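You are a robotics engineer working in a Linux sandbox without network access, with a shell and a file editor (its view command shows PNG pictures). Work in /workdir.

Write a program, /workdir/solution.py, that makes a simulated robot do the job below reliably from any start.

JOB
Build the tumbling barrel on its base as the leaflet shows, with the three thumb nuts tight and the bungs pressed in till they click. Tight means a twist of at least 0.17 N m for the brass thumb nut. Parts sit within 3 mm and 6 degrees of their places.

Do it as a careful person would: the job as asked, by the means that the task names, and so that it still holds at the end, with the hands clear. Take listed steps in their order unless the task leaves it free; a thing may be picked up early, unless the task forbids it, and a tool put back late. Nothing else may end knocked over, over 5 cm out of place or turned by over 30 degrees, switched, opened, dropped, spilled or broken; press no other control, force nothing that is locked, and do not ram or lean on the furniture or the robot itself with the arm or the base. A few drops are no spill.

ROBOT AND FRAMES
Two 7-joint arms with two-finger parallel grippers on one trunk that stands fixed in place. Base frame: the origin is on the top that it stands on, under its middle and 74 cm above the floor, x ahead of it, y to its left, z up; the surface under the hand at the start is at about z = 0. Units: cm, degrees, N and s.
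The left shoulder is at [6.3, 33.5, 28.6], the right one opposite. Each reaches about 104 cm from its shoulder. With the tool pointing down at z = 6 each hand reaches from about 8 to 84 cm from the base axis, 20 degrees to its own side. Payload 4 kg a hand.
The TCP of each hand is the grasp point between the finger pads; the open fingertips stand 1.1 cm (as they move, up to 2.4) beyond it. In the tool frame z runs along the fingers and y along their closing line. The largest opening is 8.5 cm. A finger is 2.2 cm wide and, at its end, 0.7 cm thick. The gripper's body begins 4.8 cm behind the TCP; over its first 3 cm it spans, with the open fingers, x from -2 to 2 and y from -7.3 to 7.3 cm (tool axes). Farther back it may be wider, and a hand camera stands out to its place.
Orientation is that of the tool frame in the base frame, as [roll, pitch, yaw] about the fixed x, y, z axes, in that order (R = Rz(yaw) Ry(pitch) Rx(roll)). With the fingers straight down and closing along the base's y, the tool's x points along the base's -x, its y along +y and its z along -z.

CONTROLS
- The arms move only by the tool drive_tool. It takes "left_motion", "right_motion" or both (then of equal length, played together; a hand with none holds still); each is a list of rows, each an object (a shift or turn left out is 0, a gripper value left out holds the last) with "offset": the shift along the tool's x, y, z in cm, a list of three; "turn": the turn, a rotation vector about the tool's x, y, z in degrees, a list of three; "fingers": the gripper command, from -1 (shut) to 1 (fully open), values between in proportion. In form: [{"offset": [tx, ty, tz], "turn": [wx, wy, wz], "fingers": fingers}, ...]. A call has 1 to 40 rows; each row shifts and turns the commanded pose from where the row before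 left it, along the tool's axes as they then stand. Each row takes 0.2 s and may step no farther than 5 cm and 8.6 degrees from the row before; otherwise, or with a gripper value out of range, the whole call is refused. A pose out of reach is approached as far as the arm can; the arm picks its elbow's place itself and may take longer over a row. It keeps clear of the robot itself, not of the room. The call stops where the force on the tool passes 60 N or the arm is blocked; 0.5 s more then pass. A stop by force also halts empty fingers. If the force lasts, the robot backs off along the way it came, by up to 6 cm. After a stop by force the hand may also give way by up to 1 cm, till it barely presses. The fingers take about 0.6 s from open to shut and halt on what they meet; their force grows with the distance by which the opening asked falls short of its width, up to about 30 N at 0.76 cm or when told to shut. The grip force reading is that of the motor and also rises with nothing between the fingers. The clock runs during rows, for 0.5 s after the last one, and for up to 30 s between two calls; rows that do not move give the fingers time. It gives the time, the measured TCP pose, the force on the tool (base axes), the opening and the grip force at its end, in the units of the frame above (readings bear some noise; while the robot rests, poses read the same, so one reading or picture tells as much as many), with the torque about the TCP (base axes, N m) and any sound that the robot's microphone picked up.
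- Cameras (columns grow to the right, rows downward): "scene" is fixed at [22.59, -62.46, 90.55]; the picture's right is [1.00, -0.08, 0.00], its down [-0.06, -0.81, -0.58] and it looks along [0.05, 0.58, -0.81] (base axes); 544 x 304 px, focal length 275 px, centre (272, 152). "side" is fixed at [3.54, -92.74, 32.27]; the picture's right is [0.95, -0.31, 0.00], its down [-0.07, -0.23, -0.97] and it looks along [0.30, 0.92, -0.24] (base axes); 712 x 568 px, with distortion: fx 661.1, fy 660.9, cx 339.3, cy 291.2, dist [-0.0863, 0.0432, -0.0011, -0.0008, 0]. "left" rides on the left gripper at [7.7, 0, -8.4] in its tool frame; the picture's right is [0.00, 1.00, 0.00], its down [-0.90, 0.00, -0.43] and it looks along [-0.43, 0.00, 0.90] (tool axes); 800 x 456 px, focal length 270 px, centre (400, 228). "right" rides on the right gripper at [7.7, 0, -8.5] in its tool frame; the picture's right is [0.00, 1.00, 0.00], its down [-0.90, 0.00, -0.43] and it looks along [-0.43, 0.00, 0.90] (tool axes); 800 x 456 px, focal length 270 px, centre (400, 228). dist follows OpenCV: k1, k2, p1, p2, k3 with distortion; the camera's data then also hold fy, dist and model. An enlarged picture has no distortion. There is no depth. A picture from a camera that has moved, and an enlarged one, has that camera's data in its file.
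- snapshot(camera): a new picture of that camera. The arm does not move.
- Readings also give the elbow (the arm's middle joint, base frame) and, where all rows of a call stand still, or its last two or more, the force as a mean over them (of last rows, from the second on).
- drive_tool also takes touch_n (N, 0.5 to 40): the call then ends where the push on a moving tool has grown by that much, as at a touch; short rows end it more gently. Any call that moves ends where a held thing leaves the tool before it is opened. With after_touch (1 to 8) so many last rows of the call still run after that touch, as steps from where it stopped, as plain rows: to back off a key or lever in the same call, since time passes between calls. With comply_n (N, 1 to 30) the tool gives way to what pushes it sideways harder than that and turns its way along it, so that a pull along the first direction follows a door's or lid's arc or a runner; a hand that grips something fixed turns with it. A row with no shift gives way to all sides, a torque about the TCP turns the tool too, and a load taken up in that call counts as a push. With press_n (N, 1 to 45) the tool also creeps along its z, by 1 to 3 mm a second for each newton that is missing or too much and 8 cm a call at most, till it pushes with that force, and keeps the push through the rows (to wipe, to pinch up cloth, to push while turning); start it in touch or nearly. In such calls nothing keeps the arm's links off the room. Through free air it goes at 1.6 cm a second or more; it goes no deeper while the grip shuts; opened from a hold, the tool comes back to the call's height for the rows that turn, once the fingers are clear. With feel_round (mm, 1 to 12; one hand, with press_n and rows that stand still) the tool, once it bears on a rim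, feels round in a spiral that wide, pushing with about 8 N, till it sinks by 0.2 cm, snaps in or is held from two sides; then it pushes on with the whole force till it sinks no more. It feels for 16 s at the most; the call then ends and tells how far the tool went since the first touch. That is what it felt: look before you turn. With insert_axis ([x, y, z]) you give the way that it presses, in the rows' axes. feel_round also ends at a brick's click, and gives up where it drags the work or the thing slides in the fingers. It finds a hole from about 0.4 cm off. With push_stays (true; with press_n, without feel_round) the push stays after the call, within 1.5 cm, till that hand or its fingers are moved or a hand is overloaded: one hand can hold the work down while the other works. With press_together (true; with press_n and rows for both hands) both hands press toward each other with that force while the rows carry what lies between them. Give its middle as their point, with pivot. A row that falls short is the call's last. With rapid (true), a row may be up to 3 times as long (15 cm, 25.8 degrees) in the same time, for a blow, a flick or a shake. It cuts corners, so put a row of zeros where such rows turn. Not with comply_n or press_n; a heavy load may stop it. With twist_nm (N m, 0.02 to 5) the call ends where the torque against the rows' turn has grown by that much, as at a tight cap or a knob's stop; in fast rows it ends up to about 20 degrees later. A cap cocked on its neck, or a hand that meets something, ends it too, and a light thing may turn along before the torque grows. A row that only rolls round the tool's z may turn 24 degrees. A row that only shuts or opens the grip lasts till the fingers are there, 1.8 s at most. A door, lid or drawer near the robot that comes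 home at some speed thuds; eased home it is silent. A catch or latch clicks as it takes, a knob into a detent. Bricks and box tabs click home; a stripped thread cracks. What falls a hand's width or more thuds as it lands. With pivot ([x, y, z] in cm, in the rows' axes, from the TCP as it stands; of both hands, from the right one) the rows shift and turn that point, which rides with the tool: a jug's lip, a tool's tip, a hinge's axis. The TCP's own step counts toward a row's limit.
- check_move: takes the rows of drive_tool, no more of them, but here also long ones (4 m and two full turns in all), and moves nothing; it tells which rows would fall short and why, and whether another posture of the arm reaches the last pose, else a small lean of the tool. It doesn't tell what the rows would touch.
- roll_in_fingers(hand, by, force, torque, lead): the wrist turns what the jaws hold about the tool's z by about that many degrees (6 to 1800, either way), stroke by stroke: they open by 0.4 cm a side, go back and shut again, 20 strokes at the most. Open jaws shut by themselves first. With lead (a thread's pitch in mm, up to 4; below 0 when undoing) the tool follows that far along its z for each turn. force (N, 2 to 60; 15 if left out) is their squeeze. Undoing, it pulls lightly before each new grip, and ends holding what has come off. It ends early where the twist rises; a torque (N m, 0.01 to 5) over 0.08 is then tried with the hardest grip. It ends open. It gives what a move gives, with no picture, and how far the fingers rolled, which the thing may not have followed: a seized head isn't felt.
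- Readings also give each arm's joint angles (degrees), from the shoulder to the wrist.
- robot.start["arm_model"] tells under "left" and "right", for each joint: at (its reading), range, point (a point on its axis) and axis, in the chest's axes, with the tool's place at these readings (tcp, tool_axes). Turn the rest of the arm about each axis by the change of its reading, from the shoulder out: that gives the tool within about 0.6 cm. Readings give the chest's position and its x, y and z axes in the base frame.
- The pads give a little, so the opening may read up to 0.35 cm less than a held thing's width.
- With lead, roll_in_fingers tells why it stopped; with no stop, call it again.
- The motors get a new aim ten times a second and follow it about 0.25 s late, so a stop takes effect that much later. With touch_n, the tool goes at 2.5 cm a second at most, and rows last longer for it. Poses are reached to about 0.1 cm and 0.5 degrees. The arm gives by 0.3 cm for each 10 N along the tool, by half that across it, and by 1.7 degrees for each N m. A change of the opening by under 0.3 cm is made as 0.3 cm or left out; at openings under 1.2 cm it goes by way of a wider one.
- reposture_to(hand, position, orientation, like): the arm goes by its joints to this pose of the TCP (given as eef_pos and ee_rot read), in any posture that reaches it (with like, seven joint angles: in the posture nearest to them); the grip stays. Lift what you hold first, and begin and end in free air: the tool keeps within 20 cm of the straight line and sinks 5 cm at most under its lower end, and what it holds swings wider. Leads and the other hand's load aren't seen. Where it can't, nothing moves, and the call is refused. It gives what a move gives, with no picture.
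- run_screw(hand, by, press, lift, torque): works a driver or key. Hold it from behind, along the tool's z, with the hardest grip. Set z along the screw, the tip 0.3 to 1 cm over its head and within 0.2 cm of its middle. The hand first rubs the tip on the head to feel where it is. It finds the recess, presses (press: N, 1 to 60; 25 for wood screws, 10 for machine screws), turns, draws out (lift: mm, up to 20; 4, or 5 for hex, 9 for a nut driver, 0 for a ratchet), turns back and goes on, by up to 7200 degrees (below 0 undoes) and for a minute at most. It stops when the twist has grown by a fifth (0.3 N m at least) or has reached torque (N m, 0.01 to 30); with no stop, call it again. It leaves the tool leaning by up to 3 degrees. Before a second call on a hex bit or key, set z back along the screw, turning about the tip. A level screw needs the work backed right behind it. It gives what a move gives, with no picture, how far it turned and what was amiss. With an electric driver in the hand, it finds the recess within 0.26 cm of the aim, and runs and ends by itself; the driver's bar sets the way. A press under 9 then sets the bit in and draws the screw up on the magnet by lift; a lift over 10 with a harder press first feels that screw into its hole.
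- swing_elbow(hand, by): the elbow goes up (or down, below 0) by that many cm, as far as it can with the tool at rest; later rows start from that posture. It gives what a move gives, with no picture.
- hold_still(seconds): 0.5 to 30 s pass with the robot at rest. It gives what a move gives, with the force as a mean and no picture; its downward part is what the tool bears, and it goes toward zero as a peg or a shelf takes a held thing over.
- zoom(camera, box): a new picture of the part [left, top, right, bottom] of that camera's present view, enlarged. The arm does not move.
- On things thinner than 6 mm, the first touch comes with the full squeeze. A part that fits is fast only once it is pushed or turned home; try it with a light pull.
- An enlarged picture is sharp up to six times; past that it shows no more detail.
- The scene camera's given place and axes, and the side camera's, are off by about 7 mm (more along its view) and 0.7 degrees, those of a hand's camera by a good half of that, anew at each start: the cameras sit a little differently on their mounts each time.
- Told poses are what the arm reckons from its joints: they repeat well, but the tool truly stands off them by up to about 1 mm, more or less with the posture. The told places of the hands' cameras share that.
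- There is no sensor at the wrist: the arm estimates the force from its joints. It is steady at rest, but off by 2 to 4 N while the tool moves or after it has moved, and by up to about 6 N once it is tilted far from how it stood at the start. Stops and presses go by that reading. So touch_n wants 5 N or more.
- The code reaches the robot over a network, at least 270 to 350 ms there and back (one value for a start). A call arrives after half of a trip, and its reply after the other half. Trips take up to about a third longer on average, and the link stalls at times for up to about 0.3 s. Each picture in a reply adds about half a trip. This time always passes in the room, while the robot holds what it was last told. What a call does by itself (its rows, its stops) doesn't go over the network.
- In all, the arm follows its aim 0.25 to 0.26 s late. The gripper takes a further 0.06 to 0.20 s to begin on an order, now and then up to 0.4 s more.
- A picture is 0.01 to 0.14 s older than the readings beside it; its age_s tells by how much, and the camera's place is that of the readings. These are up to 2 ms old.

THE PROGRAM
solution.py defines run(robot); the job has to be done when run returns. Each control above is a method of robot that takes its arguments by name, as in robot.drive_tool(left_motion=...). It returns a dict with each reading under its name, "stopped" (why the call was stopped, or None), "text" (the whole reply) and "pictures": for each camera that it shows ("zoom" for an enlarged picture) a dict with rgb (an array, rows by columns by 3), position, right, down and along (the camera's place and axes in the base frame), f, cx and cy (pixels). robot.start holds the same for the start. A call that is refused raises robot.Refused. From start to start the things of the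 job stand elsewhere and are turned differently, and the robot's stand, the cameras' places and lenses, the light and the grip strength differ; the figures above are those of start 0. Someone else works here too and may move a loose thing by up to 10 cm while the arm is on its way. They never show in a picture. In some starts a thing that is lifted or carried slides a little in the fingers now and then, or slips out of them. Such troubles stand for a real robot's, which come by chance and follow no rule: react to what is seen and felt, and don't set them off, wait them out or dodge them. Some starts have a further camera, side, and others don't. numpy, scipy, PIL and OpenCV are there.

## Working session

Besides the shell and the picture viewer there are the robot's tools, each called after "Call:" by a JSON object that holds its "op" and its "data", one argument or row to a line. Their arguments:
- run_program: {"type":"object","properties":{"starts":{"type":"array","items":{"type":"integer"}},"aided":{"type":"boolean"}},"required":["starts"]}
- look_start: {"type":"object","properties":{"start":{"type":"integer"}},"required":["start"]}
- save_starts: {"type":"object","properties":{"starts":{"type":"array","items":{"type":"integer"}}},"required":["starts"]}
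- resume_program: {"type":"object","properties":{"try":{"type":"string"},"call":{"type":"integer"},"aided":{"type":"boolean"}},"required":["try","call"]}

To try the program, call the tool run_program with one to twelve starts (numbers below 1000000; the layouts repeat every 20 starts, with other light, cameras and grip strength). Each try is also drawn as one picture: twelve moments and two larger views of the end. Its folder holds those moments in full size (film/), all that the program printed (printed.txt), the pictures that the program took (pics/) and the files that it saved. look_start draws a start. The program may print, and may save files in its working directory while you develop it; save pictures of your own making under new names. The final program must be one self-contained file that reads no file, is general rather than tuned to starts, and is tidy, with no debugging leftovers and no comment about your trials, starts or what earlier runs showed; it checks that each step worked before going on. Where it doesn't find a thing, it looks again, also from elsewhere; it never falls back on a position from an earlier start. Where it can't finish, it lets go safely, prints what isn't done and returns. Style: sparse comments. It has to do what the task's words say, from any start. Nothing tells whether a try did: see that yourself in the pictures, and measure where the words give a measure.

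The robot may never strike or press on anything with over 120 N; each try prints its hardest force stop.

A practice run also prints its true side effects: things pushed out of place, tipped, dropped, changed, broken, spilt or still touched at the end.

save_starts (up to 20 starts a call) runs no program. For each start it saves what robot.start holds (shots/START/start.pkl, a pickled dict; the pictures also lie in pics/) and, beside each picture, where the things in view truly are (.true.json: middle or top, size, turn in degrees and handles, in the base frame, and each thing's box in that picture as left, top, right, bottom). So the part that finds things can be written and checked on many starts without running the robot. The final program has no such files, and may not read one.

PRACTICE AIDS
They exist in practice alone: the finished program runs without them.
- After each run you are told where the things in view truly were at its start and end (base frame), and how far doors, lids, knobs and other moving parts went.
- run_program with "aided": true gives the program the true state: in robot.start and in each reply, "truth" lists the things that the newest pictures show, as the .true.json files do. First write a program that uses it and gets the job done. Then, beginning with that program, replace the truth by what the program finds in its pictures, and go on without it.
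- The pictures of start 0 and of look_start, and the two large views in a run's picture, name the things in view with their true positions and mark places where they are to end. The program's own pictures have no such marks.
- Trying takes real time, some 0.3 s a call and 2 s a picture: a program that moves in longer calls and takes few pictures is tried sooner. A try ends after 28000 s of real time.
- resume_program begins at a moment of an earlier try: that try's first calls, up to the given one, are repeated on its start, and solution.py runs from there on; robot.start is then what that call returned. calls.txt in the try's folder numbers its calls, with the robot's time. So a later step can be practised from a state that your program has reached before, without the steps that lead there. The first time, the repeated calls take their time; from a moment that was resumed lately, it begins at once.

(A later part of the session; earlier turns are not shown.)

```bash
cd /workdir && sed -n 441,860p dev/src/e_job.py
```

```text
                      key=lambda part: norm(part.at(0.2) - stuck.at()) - part.kind.radius)
        if not (any(self.restage(part) for part in self.blockers(stuck, goal, near)) or self.shove(stuck)
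                or any(self.restage(part) for part in near[:2] if stuck.distance(part.corners()) < 3)
                or self.restage(stuck, goal, tight=True)):
            raise Trouble(f'no {kind.name} is within reach')

    def blockers(self, stuck, goal, near):
        """The fewest of its loose neighbours that have to go before a part can be pinched."""
        spots = self.spots(stuck, goal)
        for count in (1, 2, 3, 5)[:len(near)]:
            with self.without(*near[:count]):
                plan = self.regrip(stuck, spots)
            if plan:
                points = apply(stuck.T @ plan[1], hand_points(plan[3]))
                return sorted(near[:count], key=lambda part: part.distance(points))
        return []

    def spots(self, part, goal=None):
        """Free places on the bench, the handiest first, from which the part could go to the goal, or else out of the way."""
        kind, found, spots = part.kind, [], []
        for x, y in product(range(-28, 30, 4), range(-50, 40, 4)):
            T = self.station @ shift(x, y)
            area = np.concatenate([circle(T[:3, 3], r) for r in np.linspace(0, kind.radius + 1.5 + kind.height / 5, 4)])
            strain = min(arm.strain(T @ kind.grasp(heading(T[:3, 3] - arm.shoulder), 0)) + 3 * (arm is not self.arm) for arm in self.able)
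            if strain < np.inf and T[0, 3] > 14 and self.clearance(area, part) > 2 and (goal is not None or apart(T, part.T) > 18):
                cramped = sum(max(0, 26 - apart(T, column.T)) for column in self.columns)
                found.append((strain + cramped + apart(T, part.T) / 15, T))
        with self.without(part):
            for _, T in sorted(found, key=lambda spot: spot[0]):
                if len(spots) < 7 and all(apart(T, other) > 7 for other in spots) and (goal is None or self.plan(Thing(kind, T), goal)):
                    spots.append(T)
        return spots

    def landings(self, arm, part, G, width, rest, spots, limit=np.inf):
        """The cost and the pose of each way, the easiest first, to put a part down in the attitude rest."""
        goals = [(rank / 5 + arm.strain(spot @ rz(yaw) @ rest @ G), spot @ rz(yaw) @ rest)
                 for (rank, spot), yaw in product(enumerate(spots), range(0, 360, 30)) if rank / 5 < limit]
        for cost, goal in sorted(goals, key=lambda goal: goal[0]):
            T = shift(z=0.4) @ goal
            if (cost < limit and self.cost(arm, T @ G, min(width + 0.8, WIDE), None if arm.load else Thing(part.kind, T), 10) < cost + 3
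                    and self.clearance(apply(goal, part.kind.corners), part) > 1):
                yield cost, goal

    def pinches(self, part):
        """Ways to pinch a part as it lies and to turn it about the fingers' closing line, the plainest first: cost, the
        hand's pose at the part's axis, the width, how far the fingers right the part, and how it can be put down."""
        kind, up, found = part.kind, part.T[2, :3], []
        for (yaw, width), spin, angle in product(kind.holds.items(), kind.turns, range(0, 360, 15)):
            R = rz(spin + yaw) @ ry(angle)
            slant, axis = 90 - np.degrees(np.arccos(np.clip(R[:3, 1] @ up, -1, 1))), np.cross(up, R[:3, 1])
            across = shift(x=(width < 1) * (kind.radius - 0.9) * np.clip(2 * up[0], -1, 1))
            for give in (0, 0.6 * slant, slant) if width < 1 and 12 < abs(slant) < 62 else (0,):
                F = across @ turn(give * axis / max(norm(axis), 1e-9)) @ R
                pitch = 180 - lean(part.T @ F)
                if pitch < 62 and abs(slant - give) < 30 and (rests := kind.rests(R)):
                    cost = (pitch / 29) ** 2 + abs(slant - give) / 6 + abs(give) / 15 + 1.5 * (width > 3.5) + rests[0][0]
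                    found.append((cost, F, width, abs(give), [(more - rests[0][0], rest) for more, rest in rests]))
        if kind in (NUT, BUNG) and abs(up[2]) < 0.6:
            for yaw, pitch in product((90, 270), range(-45, 46, 15)):
                F = placed([0, 0, 0], inverse(part.T)) @ down(heading(part.T[:, 2]) + yaw, pitch)
                (cost, rest), = kind.rests(F)
                found.append((cost + (pitch / 29) ** 2, F, np.ptp(kind.corners @ F[:3, 1]), 0, [(0, rest)]))
        return sorted(found, key=lambda pinch: pinch[0])

    def regrip(self, part, spots, tight=False):
        """The easiest way to take a part to one of the spots: arm, its pose on the part, width and opening, or None."""
        kind, best, plan = part.kind, np.inf, None
        for (cost, F, width, give, rests), arm, station in product(self.pinches(part), self.able, kind.stations):
            cost += 3 * (arm is not self.arm)
            if cost >= best:
                continue
            F = part.T @ shift(z=station) @ F
            for depth in (1.2, 0.8, 0.55, 0.33, 0.18, 0.0)[:3 if part.is_prone() and not tight else 6]:
                T = shift(z=abs(F[2, 2]) + 0.8 * abs(F[2, 0]) - depth) @ F @ shift(z=1 - tip(width))
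                opening = min(round(width + 1.1 + max(depth, 0.8) * give / 22, 1), WIDE)
                pick = cost + 1.2 - depth + 6 * (depth < 0.3 and kind not in (VANE, STAVE))
                pick += (self.squeeze if tight else self.cost)(arm, T, opening, part, 12, limit=best - cost)
                if pick < best:
                    G = inverse(part.T) @ T
                    for more, rest in rests:
                        landings = self.landings(arm, part, kind.righted(G, width), width, rest, spots, best - pick - more)
                        for last, _ in islice(landings, 1):
                            best, plan = pick + more + last, (arm, G, width, opening)
                    break
        return plan

    def restage(self, part, goal=None, tight=False):
        """Puts a part where it can be taken anew: upright if that can be done in one go, else on its side."""
        spots = self.spots(part, goal)
        if plan := self.regrip(part, spots, tight):
            self.take(part, *plan)
            self.put_down(spots)
        return plan

    def put_down(self, spots):
        arm, G = self.arm, inverse(self.arm.holds[0])
        for _, rest in arm.load.kind.rests(G):
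            for _, goal in islice(self.landings(arm, arm.load, G, arm.opening, rest, spots), 12):
                if self.route(shift(z=2) @ goal @ G):
                    self.failed.append(shift(z=0.4) @ goal @ G)
                    self.move(shift(z=2) @ goal @ G)
                    self.failed.pop()
                    for height in (0.8, -0.5):
                        view = arm.picture(arm.held().corners())
                        self.fit_load(view, (1.2, 0.06, 1.2, 0.3, 12, 0.3))
                        free = arm.step(shift(z=height) @ goal @ inverse(arm.load.T), view, touch_n=6)
                    if free:
                        arm.drive([shift(z=-3) @ arm.aim], step=0.3, touch_n=6)
                    self.loose.append(self.let_go())
                    return self.rise()
        raise Setback('there is no room to put it down')

    def let_go(self):
        arm = self.arm
        part, arm.load = arm.held(), None
        arm.grip(min(arm.opening + 0.7, WIDE))
        part.doubted = True
        return part

    # ------------------------------------------------------------ pushing parts

    def slides(self, part, moves):
        """How many of the moves a part can follow on the bench before it runs into something."""
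        body = apply(part.T, part.kind.edges[::2, :3]) + 0.2 * UP
        spare = {thing: min(thing.distance(body), 0) - 0.1 for thing in self.things if thing is not part}
        for count, move in enumerate(moves):
            if (apply(move, part.at())[0] < min(12, part.at()[0] - 0.5)
                    or any(thing.distance(apply(move, body)) < spare[thing] for thing in spare)):
                return count
        return len(moves)

    def room(self, point, skip):
        """The share of the space round and over a point that is free for the hand."""
        points = np.concatenate([circle(point + z * UP, radius) for radius, z in ((3, 1), (6, 5), (8, 12))])
        return np.mean([self.clearance([point], skip) > 0 for point in points])

    def easiest_path(self, part, paths, opening):
        """The arm and the path, of those on which the hand would move a part, that are least awkward; or None."""
        best, plan = np.inf, None
        with self.without(part):
            for (rank, path), arm in product(enumerate(paths), self.able):
                worst, extra = 0, 3 * rank / len(paths) + 3 * (arm is not self.arm)
                for T in path[::-1]:
                    if worst + extra < best:
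                        worst = max(worst, self.cost(arm, T, opening, limit=best - extra))
                if worst + extra < best:
                    best, plan = worst + extra, (arm, path)
        return plan

    def approach(self, part, arm, path, opening=0.0):
        """Brings the hand down to where a path begins."""
        self.use(arm)
        self.failed.append(path[0])
        self.move(shift(z=part.corners()[:, 2].max() + 2) @ path[0], opening)
        part.doubted = True
        if not arm.drive(path[:1], step=0.5, touch_n=8):
            raise Setback('the fingers met something')
        return arm, path

    def shove(self, part):
        """Pushes a part along one of its axes, away from the base and to where there is room."""
        kind, shoves = part.kind, []
        for axis in [UP, -UP, *(unit(90 + angle) for angle in {(spin + yaw) % 360 for spin in kind.turns for yaw in kind.holds})]:
            axis = part.T[:3, :3] @ axis
            if abs(axis[2]) < 0.6:
                way, rear = unit(heading(axis)), part.at() + axis * ((part.corners() - part.at()) @ axis).min()
                for run in range(self.slides(part, [shift(*step * way) for step in range(1, 11)]), 1, -2):
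                    end = part.at() + run * way
                    shoves.append((run + min(norm((end - self.base.at())[:2]), 22) + 40 * self.room(end, part), run, way, rear))
        for _, run, way, rear in sorted(shoves, key=lambda shove: -shove[0]):
            starts = (behind(rear - 0.5 * way - depth * UP, way, yaw, pitch)
                      for depth, pitch, yaw in product((0.45, 0.1), (0, 20, -20, 35, -35), range(0, 360, 45)))
            paths = [[shift(*step * way) @ T for step in np.linspace(0, run + 0.5, run + 1)]
                     for T in starts if part.distance(apply(T, hand_points(0.0))) > 0.1]
            if plan := self.easiest_path(part, paths, 0.0):
                arm, path = self.approach(part, *plan)
                arm.drive(path[1:], step=0.5, touch_n=12)
                part.T = shift(*max(0, (arm.T - path[0])[:3, 3] @ way - 0.5) * way) @ part.T
                arm.drive([shift(*-0.4 * way) @ arm.aim])
                self.rise()
                return True
        return False

    def stops(self):
        """Frames along the low edges that a part can be pushed against, with x into the edge, and the edges' heights."""
        for thing in self.things:
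            if thing.kind in (RACK, STRIP, BASE):
                slab = thing.kind.solids[0]
                for a, b in zip(slab.outline, np.roll(slab.outline, -1, 0)):
                    for point in np.linspace(a, b, int(norm(b - a) / 2) + 3)[1:-1]:
                        yield thing.T @ shift(*point) @ rz(heading(b - a) + 90), slab.high

    def tip_up(self, part):
        """Tips a prone stave up against a stop with a fingertip, or first drags it end-on to one."""
        middle, length, drags = part.at() * [1, 1, 0], heading(part.T[:, 2]), []
        for stop, edge in self.stops():
            way, swing = apply(stop, [-5.6, 0, 0]) - middle, wrap(2 * (heading(stop[:, 0]) - length)) / 2
            drags.append((norm(way) + abs(swing) / 10, way, swing, stop, edge))
        tips = [behind(0 * UP, unit(0), yaw, pitch) for pitch, yaw in product((15, -15, 0), (0, 180))]
        grips = [raised(shift(*part.at(station)), 0.12 + abs(pitch) / 80) @ down(length + yaw, pitch) @ shift(z=-tip(6.2))
                 for station, pitch, yaw in product((0.5, 0.25, 0.75), (0, 20, -20), (0, 180))]
        for size, way, swing, stop, edge in sorted(drags, key=lambda drag: drag[0]):
            moves = [shift(*(middle + share * way)) @ rz(share * swing) @ shift(*-middle) for share in np.linspace(0, 1, int(size) + 2)]
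            arcs = [[stop @ shift(*point) @ T for point in tipping(edge)] for T in tips]
            if self.slides(part, moves) < len(moves) or not (arc := self.easiest_path(part, arcs, 0.0)):
                continue
            if size < 1.5:
                arm, path = self.approach(part, *arc)
                arm.drive(path[1:2], step=0.3, touch_n=6)
                bite = shift(*(arm.aim - path[2])[:3, 3] + 0.4 * stop[:3, 0])
                arm.drive([bite @ T for T in path[2:]], step=0.6)
                part.T = stop @ shift(-0.4) @ rz(90)
            elif drag := self.easiest_path(part, [[move @ T for move in moves] for T in grips], 7.8):
                arm, path = self.approach(part, *drag, 7.8)
                arm.grip(6.2)
                for T in path[1:]:
                    if not arm.drive([T], step=0.5, touch_n=20) and 'left the tool' not in arm.reply['text']:
                        break
                part.T = arm.aim @ inverse(path[0]) @ part.T
                arm.drive([shift(z=0.5) @ arm.aim], step=0.1)
                arm.grip(7.8)
            else:
                continue
            self.rise()
            return True
        return False

    # ------------------------------------------------------------ mounting parts

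    def fit_load(self, view, *spreads):
        """Finds how the part lies in the fingers: as before, or slid down, or swung too."""
        arm, size = self.arm, self.arm.load.kind.height / 10
        pivot = placed(apply(view.tool, UP), rz(heading(view.tool[:3, 1]) - 90))
        guesses = [(view.tool @ T, (0.1 * size, 0.06, 0.1 * size, 0.3, 0.7, 0.3), 0) for T in arm.holds]
        corners, last = arm.held(view).corners(), view.tool @ arm.holds[-1]
        if not arm.load.kind.long or view.shows(corners[corners[:, 2] < corners[:, 2].min() + 1], self.things).any():
            guesses += [(shift(z=-1.2 * size ** 0.5) @ last, (0.1 * size, 0.06, 1.3 * size ** 0.5, 0.3, 0.7, 0.3), 0.05),
                        (shift(z=-0.4) @ last, (0.25 * size, 0.06, 1.3 * size ** 0.5, 0.3, 6 / size ** 0.5, 0.3), 0.2)]
        T, share = best_fit(arm.load.kind, guesses + [(last, spread, 0.12) for spread in spreads], [view], self.things, pivot)
        if share > 0.4:
            arm.load.T = inverse(view.tool) @ T
            if all(np.linalg.norm((arm.load.T - other) * [5, 5, 5, 1]) > 0.3 for other in arm.holds):
                arm.holds[1:] = [arm.load.T]

    def follow_base(self, view, others=(), reach=0):
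        """Keeps track of the base, which stands loose, by itself or by the plate on it."""
        anchor = self.roof or self.base
        others, self.base.doubted = [*(thing for thing in self.things if thing is not anchor), *others], False
        if len(view.outline(anchor, others)[0]) < 50:
            return
        guesses = [(anchor.T, (0.25, 0.25, 0.02, 0.05, 0.05, 0.5), 0)]
        shifts, yaws = range(-reach, reach + 1, 3), (0, -40, 40) if reach else (0,)
        guesses += [(shift(x, y) @ anchor.T @ rz(yaw), (1.5, 1.5, 0.02, 0.05, 0.05, 8 + reach), 0.12)
                    for x, y, yaw in product(shifts, shifts, yaws)]
        T, share = best_fit(anchor.kind, guesses, [view], others)
        if share > 0.45:
            change = raised(shift(*T[:3, 3]) @ rz(heading(T[:, 0])), anchor.T[2, 3]) @ inverse(anchor.T)
            for part in self.built:
                part.T = change @ part.T
        self.base.doubted = 0 < share < 0.35

    def watch(self, place):
        """Looks at the held part and its place. Returns the view and the pose that the part is to reach."""
        arm, kind = self.arm, self.arm.load.kind
        view = arm.picture(np.r_[arm.held().corners(), circle((self.base.T @ place)[:3, 3], 5)])
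        self.fit_load(view)
        if kind is not PLATE:
            self.follow_base(view, [arm.held(view)])
        goal = self.base.T @ place
        rod, others = Thing(ROD, raised(goal, 0)), [arm.held(view), *self.built[1:]]
        if kind in (TUBE, NUT) and view.shows(circle(rod.at(1), 0.3), others).all():
            T, share = fit(rod, [view], (0.25, 0.25, 0.01, 0.01, 0.01, 0.1), others)
            if share > 0.5:
                self.offset = T[:2, 3] - rod.T[:2, 3]
        return view, shift(*self.offset) @ goal

    def insert(self, place):
        arm, kind = self.arm, self.arm.load.kind
        cost, angle = self.easiest_turn(arm, kind, inverse(arm.holds[0]), self.base.T @ place)
        if cost == np.inf or abs(arm.opening - kind.width) > 0.3 or kind in (NUT, BUNG) and lean(arm.load.T) < 170:
            return self.put_down(self.spots(arm.held(), self.base.T @ place))
        place = place @ rz(angle)
        goal = self.base.T @ place
        self.failed.append(goal @ inverse(arm.holds[0]))
        aside = shift(*(0.8 * (kind in (VANE, STAVE)) * unit(heading(goal[:3, 3] - self.base.T[:3, 3]))))
        self.move(aside @ shift(z=kind.entry + 3) @ goal @ inverse(arm.load.T))
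        view, goal = self.watch(place)
        if self.base.doubted and kind is not PLATE:
            arm.go(raised(arm.aim, max(arm.aim[2, 3], 30)))
            self.follow_base(arm.picture(), [arm.held()], 12)
            raise Setback('the base has moved')
        if arm.held(view).T[2, 3] > goal[2, 3] + kind.entry + 6:
            arm.step(aside @ shift(z=kind.entry + 3) @ goal @ inverse(arm.load.T), view, touch_n=10)
            view, goal = self.watch(place)
        for nudge in NUDGES:
            for _ in range(3):
                free = arm.step(shift(z=kind.entry + 0.6) @ goal @ inverse(arm.load.T), view, touch_n=10)
                view, goal = self.watch(place)
                if free and abs(arm.held(view).T[2, 3] - goal[2, 3] - kind.entry - 0.6) < 0.4:
                    break
            T = shift(*(arm.T[:3, :2] @ nudge)[:2], -0.6) @ goal @ inverse(arm.load.T)
            if arm.step(T, view, touch_n=6 if kind in (NUT, BUNG) else 10):
                arm.drive([shift(z=-3) @ arm.aim], step=0.3, touch_n=8)
            if self.fasten(place) if kind in (NUT, BUNG) else self.settle(place):
                return self.check(kind, place)
            view, goal = self.watch(place)
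        raise Setback('it does not go in')

    def settle(self, place):
        """Lets go of a part that bears on its seat; one that sticks on the way there is worked home first."""
        arm, kind = self.arm, self.arm.load.kind
        for radius in (0.1, 0.2, 0.2, None):
            view, goal = self.watch(place)
            short = arm.held(view).T[2, 3] - goal[2, 3]
            if short < (0.55 if kind is not PLATE else 0.25 if radius != 0.1 else -1):
                return self.let_go()
            if short > kind.entry - 0.3 or not radius:
                return None
            arm.wiggle(radius)

    def fasten(self, place):
        """Presses in the bung or screws on the nut that bears on its place."""
        arm, goal = self.arm, self.base.T @ place
        if arm.load.kind is BUNG:
            home = (arm.press(30) or arm.press(30, feel_round=3)
                    or arm.held().T[2, 3] < goal[2, 3] + 0.2 and not arm.pull(shift(z=1) @ arm.aim))
            return home and self.let_go()
        arm.press(8, feel_round=3)
        start, arm.load = shift(*arm.held().T[:3, 3]) @ down(heading(arm.aim[:, 0])), None
        self.offset = np.clip(start[:2, 3] - goal[:2, 3], -0.5, 0.5)
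        for angle in [300] + 6 * [900]:
            if arm.roll(angle) and arm.roll(60):
                return True
            arm.go(*arm.way(raised(start, min(arm.T[2, 3], goal[2, 3] + NUT.grasp(0, 0)[2, 3] + 0.45)), 0))
        arm.dropped = Thing(NUT, goal)
        raise Setback('it does not get tight')

    def check(self, kind, place):
        """Looks at a part that was let go at its place."""
        arm, part = self.arm, Thing(kind, self.base.T @ place)
        arm.drive([shift(z=2) @ arm.aim], step=1)
        arm.drive([shift(z=kind.height - kind.level) @ arm.aim], step=3)
        view = arm.picture(np.r_[part.corners(), circle(part.at(0), 5)])
        if kind is not PLATE:
            self.follow_base(view, [part])
        goal = part.T = shift(*self.offset) @ self.base.T @ place
        tilt = kind.height / 8
        part.T, share = fit(part, [view], (0.2, 0.2, 0.05, tilt, tilt, 1), self.things, goal)
        self.rise()
        self.loose.append(part)
        if not (share > 0.5 and part.is_at(goal) or self.examine(part) and part.is_at(goal)):
            self.arm.dropped = None if part in self.loose else part
            raise Setback('it does not sit in its place')
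        self.loose.remove(part)
        self.built.append(part)
        if kind is PLATE:
            self.base.T = raised(part.T @ inverse(place), 0)

    def mount(self, kind, place):
        self.failed, tries = [], 0
        for _ in range(24):
            try:
                tries, self.offset = tries + 1 if self.arm.load else 0, np.zeros(2)
                if not self.arm.load:
                    self.fetch(kind, place)
                elif tries > 3 or self.arm.load.kind is not kind:
                    self.put_down(self.spots(self.arm.held()))
                else:
                    self.insert(place)
            except Setback as setback:
                print(f'{kind.name}: {setback}')
                with suppress(Setback):
                    self.rise()
            if self.filled(kind, place):
                return
        raise Trouble(f'a {kind.name} could not be mounted')

    def build(self):
        for reach in (40, 50, 34):
            try:
                self.survey(reach)
                break
            except Setback as setback:
                print(setback)
                self.built, self.able = [], []
        else:
            raise Trouble('the work is not to be found')
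        for kind, places in STEPS:
            for place in places:
                self.mount(kind, place)

    def withdraw(self):
        if self.arm.load:
            with suppress(Setback):
                self.put_down(self.spots(self.arm.held()))
        if self.arm.load:
            with suppress(Setback):
                self.arm.drive([raised(self.arm.aim, 0)], step=0.5, touch_n=6)
                self.let_go()
        with suppress(Setback):
            self.rise()
            self.park()


def run(robot):
    job = Job(robot)
    try:
        job.build()
    except (Trouble, robot.Refused) as trouble:
        print(f'Stopped: {trouble}.')
    finally:
        with suppress(robot.Refused):
            job.withdraw()
    undone = [kind.name for kind, places in STEPS for place in places if not job.filled(kind, place)]
    print(f'Not mounted: {", ".join(undone)}.' if undone else 'The barrel is built.')
```

```bash
cd /workdir && cat dev/src/d_view.py; cat dev/ends.py; cat mk.sh
```

```text
# ---------------------------------------------------------------- pictures

WAYS, COARSE = 12, 6


class View:
    def __init__(self, arm, picture):
        self.arm, self.rgb = arm, np.asarray(picture['rgb'], np.float32)
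        self.size = np.array(self.rgb.shape[1::-1])
        self.f, self.centre = picture['f'], np.array([picture['cx'], picture['cy']]) - 0.5
        self.told = shift(*picture['position'])
        self.told[:3, :3] = Rotation.from_matrix(np.array([picture['right'], picture['down'], picture['along']]).T).as_matrix()
        self.tool = self.told @ inverse(MOUNT)
        self.fingers = fingers(self.tool, arm.opening)
        self.tone, self.depths = np.log(self.rgb + 25), None

    @property
    def camera(self):
        return self.told @ self.arm.error

    def project(self, points, camera=None):
        seen = apply(inverse(self.camera if camera is None else camera), points)
        return self.centre + self.f * seen[..., :2] / np.maximum(seen[..., 2:], 1e-3)

    @property
    def eye(self):
        return self.camera[:3, 3]

    def rays(self, pixels):
        rays = np.insert((pixels - self.centre) / self.f, 2, 1, -1) @ self.camera[:3, :3].T
        return rays / norm(rays)[..., None]

    def cast(self, pixel, z):
        """Where the ray through a pixel is at the height z."""
        ray = self.rays(pixel)
        return self.eye + ray * (z - self.eye[2]) / min(ray[2], -1e-3)

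    def inside(self, pixels):
        return np.all((pixels > 4) & (pixels < self.size - 5), -1)

    def shows(self, points, things=()):
        shown = self.inside(self.project(points))
        for thing in [*self.fingers, *things]:
            shown[shown] = ~thing.hides(self.eye, points[shown])
        return shown

    def sound(self, things):
        """Notes on a coarse grid how far one can see before known things are in the way."""
        pixels = np.indices(self.size // COARSE + 1).T * COARSE
        ends = self.eye + 100 * self.rays(pixels.reshape(-1, 2))
        depths = 100 * np.min([thing.cuts(self.eye, ends) for thing in [*self.fingers, *things]], 0)
        self.depths = cv2.erode(depths.reshape(pixels.shape[:2]), np.ones((2, 2)), anchor=(0, 0))

    def pixel_of(self, points):
        return np.moveaxis(np.clip(self.project(points) + 0.5, 0, self.size - 1).astype(int), -1, 0)[::-1]

    def bare(self, points):
        """Which points are in the picture and in front of the known things."""
        return self.inside(self.project(points)) & (norm(points - self.eye) + 0.1 < self.depths[tuple(self.pixel_of(points) // COARSE)])

    def outline(self, thing, others=()):
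        """The visible samples of a thing's edges and their directions, in its own frame."""
        edges, eye = thing.kind.edges, apply(inverse(thing.T), self.eye)
        one, other = (np.sum(edges[:, i:i + 3] * (eye - edges[:, :3]), 1) > 0 for i in (6, 9))
        edges = edges[(one != other) | (one & (edges[:, 12] > 0))]
        edges = edges[self.shows(apply(thing.T, edges[:, :3]), {thing, *others})]
        return edges[:, :3], edges[:, 3:6]

    def across(self, points, directions):
        """The pixels of edge samples and the unit normals of the edges there."""
        pixels = self.project(points)
        along = self.project(points + 0.01 * directions) - pixels
        return pixels, along[..., ::-1] * [1, -1] / (norm(along)[..., None] + 1e-9)

    @cached_property
    def hues(self):
        return -np.diff(np.log(cv2.GaussianBlur(self.rgb, (0, 0), 0.8) + 10))

    def hues_at(self, points):
        return self.hues[tuple(self.pixel_of(points))]

    def tinted(self, kind, points):
        hues = self.hues_at(points) - self.arm.wood
        return np.all((hues > kind.hues[0]) & (hues < kind.hues[1]), -1)

    def patches(self, kind):
        """The middle pixel and the area of each patch that has the kind's colour; discs that touch count singly."""
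        mask = cv2.inRange(self.hues - self.arm.wood, *kind.hues)
        mask = cv2.morphologyEx(mask, cv2.MORPH_CLOSE, np.ones((3, 3), np.uint8))
        _, labels, stats, middles = cv2.connectedComponentsWithStats(mask)
        for label in 1 + np.flatnonzero(stats[1:, 4] > 20):
            area, cores = stats[label, 4], []
            radius = kind.radius * self.f / apply(inverse(self.camera), self.cast(middles[label], 1))[2]
            if area > 4 * radius ** 2 and kind is not PLATE:
                depth = cv2.distanceTransform(np.uint8(binary_fill_holes(labels == label)), cv2.DIST_L2, 3)
                cores = cv2.connectedComponentsWithStats(np.uint8(depth > 0.8 * max(radius, depth.max())))[3][1:]
            yield from ((core, area / len(cores)) for core in cores) if len(cores) > 1 else [(middles[label], area)]

    @cached_property
    def contours(self):
        """Edge pixels, and the direction across them in steps of 180 / WAYS degrees."""
        soft = cv2.GaussianBlur(self.tone, (0, 0), 1.0)
        gx, gy = cv2.Sobel(soft, -1, 1, 0) * 125, cv2.Sobel(soft, -1, 0, 1) * 125
        floor = max(9, 2.2 * np.median(np.hypot(gx, gy).max(2)))
        on = cv2.Canny(gx.astype(np.int16), gy.astype(np.int16), floor, 2 * floor, L2gradient=True) > 0
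        return on, np.angle(np.sum((gx + 1j * gy) ** 2, 2)) * WAYS / (2 * np.pi)

    @cached_property
    def gaps(self):
        on, way = self.contours
        return np.array([cv2.distanceTransform(np.uint8(~on | (abs((way - i + WAYS / 2) % WAYS - WAYS / 2) > 1.1)), cv2.DIST_L2, 3)
                         for i in range(WAYS)])

    @cached_property
    def strokes(self):
        """The rays through both ends of each straight edge."""
        found = [cv2.HoughLinesP(np.uint8(gaps == 0), 1, np.radians(0.5), 20, minLineLength=30, maxLineGap=5) for gaps in self.gaps]
        return self.rays(np.reshape([line for lines in found if lines is not None for line in lines], (-1, 2, 2)))

    def gap(self, pixels, normals):
        """How far the pixels are from an edge that runs their way."""
        way = np.round(np.arctan2(normals[..., 1], normals[..., 0]) * WAYS / np.pi).astype(int) % WAYS
        column, row = (np.clip(pixels[..., i] + 0.5, 0, self.size[i] - 1).astype(int) for i in (0, 1))
        return self.gaps[way, row, column]

    def nearest_edge(self, pixels, normals, slack):
        """The signed distance to the edge near each pixel, and how clear it is (0 to 1)."""
        steps = np.arange(-12, 12.1, 0.5)
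        grid = (pixels[:, None, None] + normals[:, None, None] * steps[:, None, None]
                + normals[:, None, None, ::-1] * [1, -1] * np.arange(-2, 3)[:, None]).astype(np.float32)
        tones = cv2.remap(self.tone, grid.reshape(len(pixels), -1, 2), None, cv2.INTER_LINEAR, borderMode=cv2.BORDER_REPLICATE)
        slope = 2 * norm(gaussian_filter1d(tones.reshape(*grid.shape[:3], 3).mean(2), 2, 1, order=1))
        before, here, after = slope[:, :-2], slope[:, 1:-1], slope[:, 2:]
        clear = np.where((here > before) & (here >= after), here ** 2 / (here ** 2 + 0.025 ** 2), 0)
        best = np.arange(len(pixels)), np.argmax(clear * here ** 0.3 * np.exp(-(steps[1:-1] / slack[:, None]) ** 2 / 8), 1)
        bend = np.minimum(before[best] - 2 * here[best] + after[best], -1e-6)
        return steps[1:-1][best[1]] + np.clip(0.25 * (before[best] - after[best]) / bend, -1, 1), clear[best]


def moves(points, pivot):
    """How the points shift with each cm and degree that the frame pivot moves: 6 x n x 3."""
    axes = pivot[:3, :3].T[:, None]
    return np.r_[axes + 0 * points, np.radians(np.cross(axes, points - pivot[:3, 3]))]


def moved(T, pivot, by):
    return pivot @ shift(*by[:3]) @ turn(by[3:]) @ inverse(pivot) @ T


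def roam(thing, views, spread, others, pivot):
    """A random search, ever narrower, for the move that lays a thing's edges on those in the views."""
    random, tracks = np.random.default_rng(0), []
    for view in views:
        points, directions = view.outline(thing, others)
        points = apply(thing.T, points)
        pixels, normals = view.across(points, directions @ thing.T[:3, :3].T)
        flow = (view.project(points + 0.01 * moves(points, pivot) * spread[:, None, None]) - pixels) * 100
        tracks.append((view, pixels, normals, flow))
    reach = np.median(np.concatenate([norm(norm(flow).T) for *_, flow in tracks] + [[1]]))
    trials = random.uniform(-1, 1, (2500, 6))
    for width in np.geomspace(0.25, min(0.06, 0.7 / reach), 7):
        score = sum(np.sum(1 / (1 + (view.gap(pixels + np.tensordot(trials, flow, 1), normals) / (1.2 + 0.4 * width * reach)) ** 2), 1)
                    for view, pixels, normals, flow in tracks) * (1 - 0.02 * np.sum(trials ** 2, 1))
        best = trials[np.argsort(-score)[:40]]
        trials = np.repeat(best, 15, 0) + random.normal(0, 1, (600, 6)) * random.uniform(0.2, 1, (600, 1)) * width
        trials = np.r_[best, trials + 0.6 * (random.permutation(trials) - random.permutation(trials)) * (random.random((600, 1)) < 0.4)]
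        trials = np.clip(trials, -1.2, 1.2)
    return best[0] * spread


def fit(thing, views, spread, others=(), pivot=None):
    """The pose, within spread (cm and degrees in the frame pivot), at which a thing's edges meet those
    in the views, and the share of them that do."""
    pivot, spread = placed(thing.at(), thing.T) if pivot is None else pivot, np.array(spread, float)
    others = [other for other in others if other is not thing]
    by, share = roam(thing, views, spread, others, pivot), 0.0
    for count in range(6):
        T = moved(thing.T, pivot, by)
        if count % 3 == 0:
            outlines = [(view, *view.outline(Thing(thing.kind, T), others)) for view in views]
        rows = []
        for view, points, directions in outlines:
            if len(points):
                points = apply(T, points)
                pixels, normals = view.across(points, directions @ T[:3, :3].T)
                slack = np.hypot(0.7, 0.025 * view.f / norm(points - view.eye))
                miss, clear = view.nearest_edge(pixels, normals, slack)
                slopes = np.sum((view.project(points + 0.01 * moves(points, pivot)) - pixels) * normals, 2).T * 100
                rows.append(np.c_[slopes * spread / slack[:, None], miss / slack, clear])
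        if sum(map(len, rows)) < 15:
            return thing.T, 0.0
        slopes, miss, clear = np.split(np.concatenate(rows), [6, 7], 1)
        weight = clear / (1 + (miss / 1.5) ** 2) ** 2
        pull = (slopes.T @ (weight * miss))[:, 0] - 4 * by / spread
        by = by + spread * np.linalg.solve(slopes.T @ (weight * slopes) + 4 * np.eye(6), pull)
        share = weight.mean()
    return moved(thing.T, pivot, by), share


def ranked_fits(kind, guesses, views, others, pivot=None):
    """The fits from guesses (pose, spread, handicap) and their shares of edges met, the best first."""
    fits = []
    for T, spread, handicap in guesses:
        T, share = fit(Thing(kind, T), views, spread, others, pivot)
        sunk = max(0, -0.25 - apply(T, kind.corners)[:, 2].min())
        fits.append((T, share, share - handicap - 3 * sunk))
    return [found[:2] for found in sorted(fits, key=lambda found: -found[2])]


def best_fit(*clues):
    return next(iter(ranked_fits(*clues)), (None, 0.0))


def sweep(tops, views, yaws, corner=(5, -100), cells=(140, 320), pitch=0.5):
    """Lays edges that all lie at one height all over a grid. Gives how well they meet those in the views and their pose, best first."""
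    grid, pad = np.dstack([*(np.reshape(corner, (2, 1, 1)) + pitch * np.indices(cells)), np.full(cells, tops[:, 2].mean())]), 70
    met, seen = np.zeros((WAYS, *cells), np.float32), np.full(cells, 0.3)
    for view in views:
        shown = view.shows(grid.reshape(-1, 3)).reshape(cells)
        slack = 1.4 * pitch * view.f / norm(grid[shown] - view.eye)
        seen += shown
        for way in range(WAYS):
            met[way, shown] += np.exp(-(view.gap(*view.across(grid[shown], unit(way * 180 / WAYS))) / slack) ** 2)
    met = np.pad((met - 0.7 * met.mean(0)) / seen, ((0, 0), (pad, pad), (pad, pad))).astype(np.float32)
    scores = []
    for yaw in yaws:
        spots = np.round(apply(rz(yaw), tops[:, :3])[:, :2] / pitch).astype(int) + pad
        ways = np.round((heading(tops[:, 3:6].T) + yaw) * WAYS / 180).astype(int) % WAYS
        scores.append(sum(met[way, i:i + cells[0], j:j + cells[1]] for way, (i, j) in zip(ways, spots)) / len(tops))
    best, which = np.max(scores, 0), np.argmax(scores, 0)
    for i, j in sorted(np.argwhere(best == cv2.dilate(best, np.ones((9, 9)))), key=lambda cell: -best[tuple(cell)]):
        yield best[i, j], shift(*grid[i, j, :2]) @ rz(yaws[which[i, j]])


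def crossing(kind, views, near):
    """Where the rays through the kind's patches meet that pass closest to a point; None without two of them."""
    rows = []
    for view in views:
        offs = [np.eye(3) - np.outer(ray, ray) for ray in (view.rays(pixel) for pixel, _ in view.patches(kind))]
        off = min(offs, key=lambda off: norm(off @ (near - view.eye)), default=None)
        if offs and norm(off @ (near - view.eye)) < kind.radius + 2:
            rows.append(np.c_[off, off @ view.eye])
    if len(rows) > 1:
        return np.linalg.lstsq(*np.hsplit(np.concatenate(rows), [3]), rcond=None)[0][:, 0]


def edges_met(view, points, directions, slack):
    """How well the view bears out each edge sample in space, and whether the sample is bare."""
    bare = view.bare(points)
    return bare * np.exp(-(view.gap(*view.across(points, directions)) * norm(points - view.eye) / view.f / slack) ** 2), bare


def stray_lines(kind, views, things):
    """The ends of straight edges in space that the views agree on, beside the kind's colour and on none of the things."""
    lines = []
    for one, other in combinations(views, 2):
        planes = np.cross(*other.strokes.transpose(1, 0, 2))
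        ends = one.eye + (planes @ (other.eye - one.eye) / (one.strokes @ planes.T + 1e-12))[..., None] * one.strokes[:, :, None]
        ends = ends.transpose(0, 2, 1, 3)
        sights = ends.mean(2) - other.eye
        between = np.sum(np.cross(other.strokes[:, 0], sights) * np.cross(sights, other.strokes[:, 1]), 2) > 0
        spans, heights = norm(ends[:, :, 1] - ends[:, :, 0]), ends[..., 2]
        lines.append(ends[between & (spans > 2.5) & (spans < 1.1 * kind.height) & (heights.min(2) > 0.15) & (heights.max(2) < 17)])
    lines = np.concatenate(lines)
    points, spans = np.linspace(lines[:, 0], lines[:, 1], 9), lines[:, 1] - lines[:, 0]
    met, shown, found = 0, 0, []
    for view in views:
        here, bare = edges_met(view, points, spans + 0 * points, 0.15)
        side = np.cross(spans, points - view.eye)
        side *= 0.3 / norm(side)[..., None]
        met += np.sum(here * np.where(view.tinted(kind, points + side) | view.tinted(kind, points - side), 1, 0.4), 0)
        shown += bare.sum(0)
    for i in np.argsort((15 - met) / np.maximum(shown, 27) * norm(spans) ** 0.5)[:600]:
        if (len(found) < 40 and all(norm(points[4, i] - line.mean(0)) > 0.5 for line in found)
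                and any(all(thing.distance([point]) > 0.25 for thing in things) for point in points[1::3, i])):
            found.append(lines[i])
    return found


def stray_points(kind, views, near):
    """Points in space that have the kind's colour wherever they are bare."""
    points = near * [1, 1, 0] + np.random.default_rng(0).uniform((-25, -25, 0), (25, 25, 13), (400000, 3))
    votes = sum(view.bare(points) * np.where(view.tinted(kind, points), 1, -9) for view in views)
    return points[votes > 1]


def likeness(kind, poses, views, slack):
    """For many poses of a kind's middle, how well the views bear out its edges and its colour."""
    edges, met, shown = kind.edges[::len(kind.edges) // 70 | 1].copy(), 0, 0
    edges[:, 2] -= kind.height / 2
    for view in views:
        eyes = np.einsum('mji,mj->mi', poses[:, :3, :3], view.eye - poses[:, :3, 3])
        one, other = (eyes @ edges[:, i:i + 3].T > np.sum(edges[:, i:i + 3] * edges[:, :3], 1) for i in (6, 9))
        pose, sample = np.nonzero((one != other) | (one & (edges[:, 12] > 0)))
        arms, directions = (np.einsum('kij,kj->ki', poses[pose, :3, :3], edges[sample, i:i + 3]) for i in (0, 3))
        here, bare = edges_met(view, poses[pose, :3, 3] + arms, directions, slack)
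        tinted = view.tinted(kind, poses[pose, :3, 3] + 0.7 * arms)
        met += np.bincount(pose, here * (0.4 + 0.6 * tinted) + 0.4 * bare * tinted, len(poses))
        shown += np.bincount(pose, bare, len(poses))
    return met / (shown + 30)


def hone(kind, poses, views, slacks):
    """A random search from many poses of a kind's middle: the best likeness and the pose of the part there."""
    random = np.random.default_rng(0)
    for slack in slacks:
        score = likeness(kind, poses, views, slack)
        best = poses[np.argsort(-score)[:10]]
        poses = np.r_[best, np.repeat(best, 15, 0) @ many(*random.normal(0, slack, (2, 150, 3)) * [[[0.5, 0.5, 0.8]], [[5, 5, 15]]])]
    return score.max(), best[0] @ shift(z=-kind.height / 2)


def scatter(kind, points, views):
    """Searches for a part that lies anyhow at some of the points."""
    random = np.random.default_rng(0)
    for _ in range(8 if len(points) else 0):
        poses = many(random.choice(points, 1200), Rotation.from_quat(random.normal(size=(1200, 4))).as_rotvec(degrees=True))
        yield hone(kind, poses, views, np.geomspace(1.3, 0.2, 10))


def pick_out(kind, views, near, things):
    """Searches for a long part by its colour or along stray lines."""
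    if kind is VANE:
        yield from scatter(kind, stray_points(kind, views, near), views)
    random, corners = np.random.default_rng(0), kind.solids[0].corners - kind.height / 2 * UP
    for (a, b), axis in product(stray_lines(kind, views, things), (2, 0)):
        if (play := np.ptp(corners[:, axis]) - norm(b - a)) > -0.5 or axis == 2:
            offsets, spins = -random.choice(corners, 300), random.uniform(0, 360, (300, 1)) * UP
            offsets[:, axis] = random.uniform(-0.5, 0.5, 300) * play
            poses = placed((a + b) / 2, along(b - a)) @ many(0 * offsets, spins) @ ry(45 * axis - 90) @ many(offsets, 0 * spins)
            yield hone(kind, poses, views, (0.5, 0.35, 0.2))


def standing(kind, views, near):
    """Searches for a part that stands upright, by its top."""
    for foot in (0, 0.7):
        tops = kind.edges[(kind.edges[:, 2] == kind.height) & (kind.edges[:, 5] == 0)] + foot * np.eye(13)[2]
        found = sweep(tops, views, range(0, kind.turns.step, 15), near[:2] - 15, (200, 200), 0.15)
        yield from (raised(T, foot) for score, T in islice(found, 8) if score > 0.4)


def calibrate(arm, views, base, others):
    """Finds how the camera truly sits on the hand, and the base, from views of the base and of the open fingers.
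    Returns whether the views agree."""
    marks, seen = np.array([[*corner, 1.5] for corner in polygon(6, 6)]), []
    for view in views:
        T, _ = max((fit(Thing(BASE, raised(base.T, z)), [view], (1.8, 1.8, 0.7, 0.6, 0.6, 5), others, base.T) for z in (0, -1.1, 1.1)),
                   key=lambda found: found[1])
        T, share = fit(Thing(BASE, T), [view], (0.1, 0.1, 0.3, 1, 1, 0.5), others, T)
        if share > 0.52:
            seen.append((view, view.project(apply(T, marks))))
    if len(seen) < 4:
        return False
    first, tips = arm.first_view, [(0, y, tip(WIDE)) for y in (-4.26, 4.26)]
    first.fingers = []
    T, share = fit(Thing(PADS, first.tool), [first], (1.2, 1.2, 1.7, 0.1, 0.1, 1), pivot=first.tool)
    pads, weight = first.project(apply(T, tips)), 2 * (share > 0.65)

    def poses(x):
        return shift(*x[:3]) @ turn(x[3:6]), base.T @ shift(*x[6:8]) @ rz(x[8])

    def misses(x):
        error, T = poses(x)
        return np.r_[x / 4, weight * (first.project(apply(first.tool, tips), first.told @ error) - pads).ravel(),
                     np.ravel([view.project(apply(T, marks), view.told @ error) - pixels for view, pixels in seen])]

    found = least_squares(misses, np.zeros(9), loss='soft_l1')
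    arm.error, base.T = poses(found.x)
    return np.abs(found.fun[9:]).mean() < 1.2

# dev overlay: drops a bung near the leaflet again and again; a lying one is first taken by its ends
def run(robot):
    _wrap(robot)
    job = Job(robot); job.survey(40)
    rng = np.random.default_rng(int(abs(robot.start['left_eef_pos'][0] * 1000) + robot.start['pictures']['right']['rgb'].sum()) % 2 ** 31)
    state = dict(n=0, force=True)
    pinches, take = Job.pinches, Job.take
    def only_ends(self, part):
        found = pinches(self, part); ends = [p for p in found if abs(p[1][2, 1]) > 0.7]
        return ends if ends and state['force'] else found
    def take2(self, part, arm, G, *a, **k):
        if abs(G[2, 1]) > 0.7: state['force'] = False; _log('ENDS')
        return take(self, part, arm, G, *a, **k)
    def insert(self, place):
        arm = self.arm
        state['n'] += 1
        if state['n'] > 5 or _CALLS[0] > 330: raise Trouble('enough')
        for _ in range(40):
            x, y = [(rng.uniform(17, 30), -24), (rng.uniform(17, 30), -25), (13, rng.uniform(-19, -13)), (32, rng.uniform(-40, -28))][rng.integers(4)]
            T = self.station @ shift(x, y, rng.uniform(8, 14)) @ down(rng.uniform(0, 360), rng.choice([-45, -35, 35, 45]))
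            if self.cost(arm, T, 4.0, least=0.8) < 8 and self.route(T): break
        self.move(T); arm.go(T)
        arm.dropped, arm.load = arm.held(), None
        arm.grip(4.0); state['force'] = True
        _log('DROPPED', x, y)
        raise Setback('it slipped out of the fingers')
    Job.pinches, Job.take, Job.insert = only_ends, take2, insert
    try:
        for _ in range(3):
            try: job.mount(BUNG, STEPS[-1][1][0])
            except Trouble as e:
                if 'could not' not in str(e): raise
    except Trouble as e:
        print('end', e, state); _log('GAVE UP', e)
    job.withdraw()
#!/bin/bash
cd /workdir
cat dev/src/*.py "$@" > solution.py && python3 -m py_compile solution.py && wc -l solution.py
```

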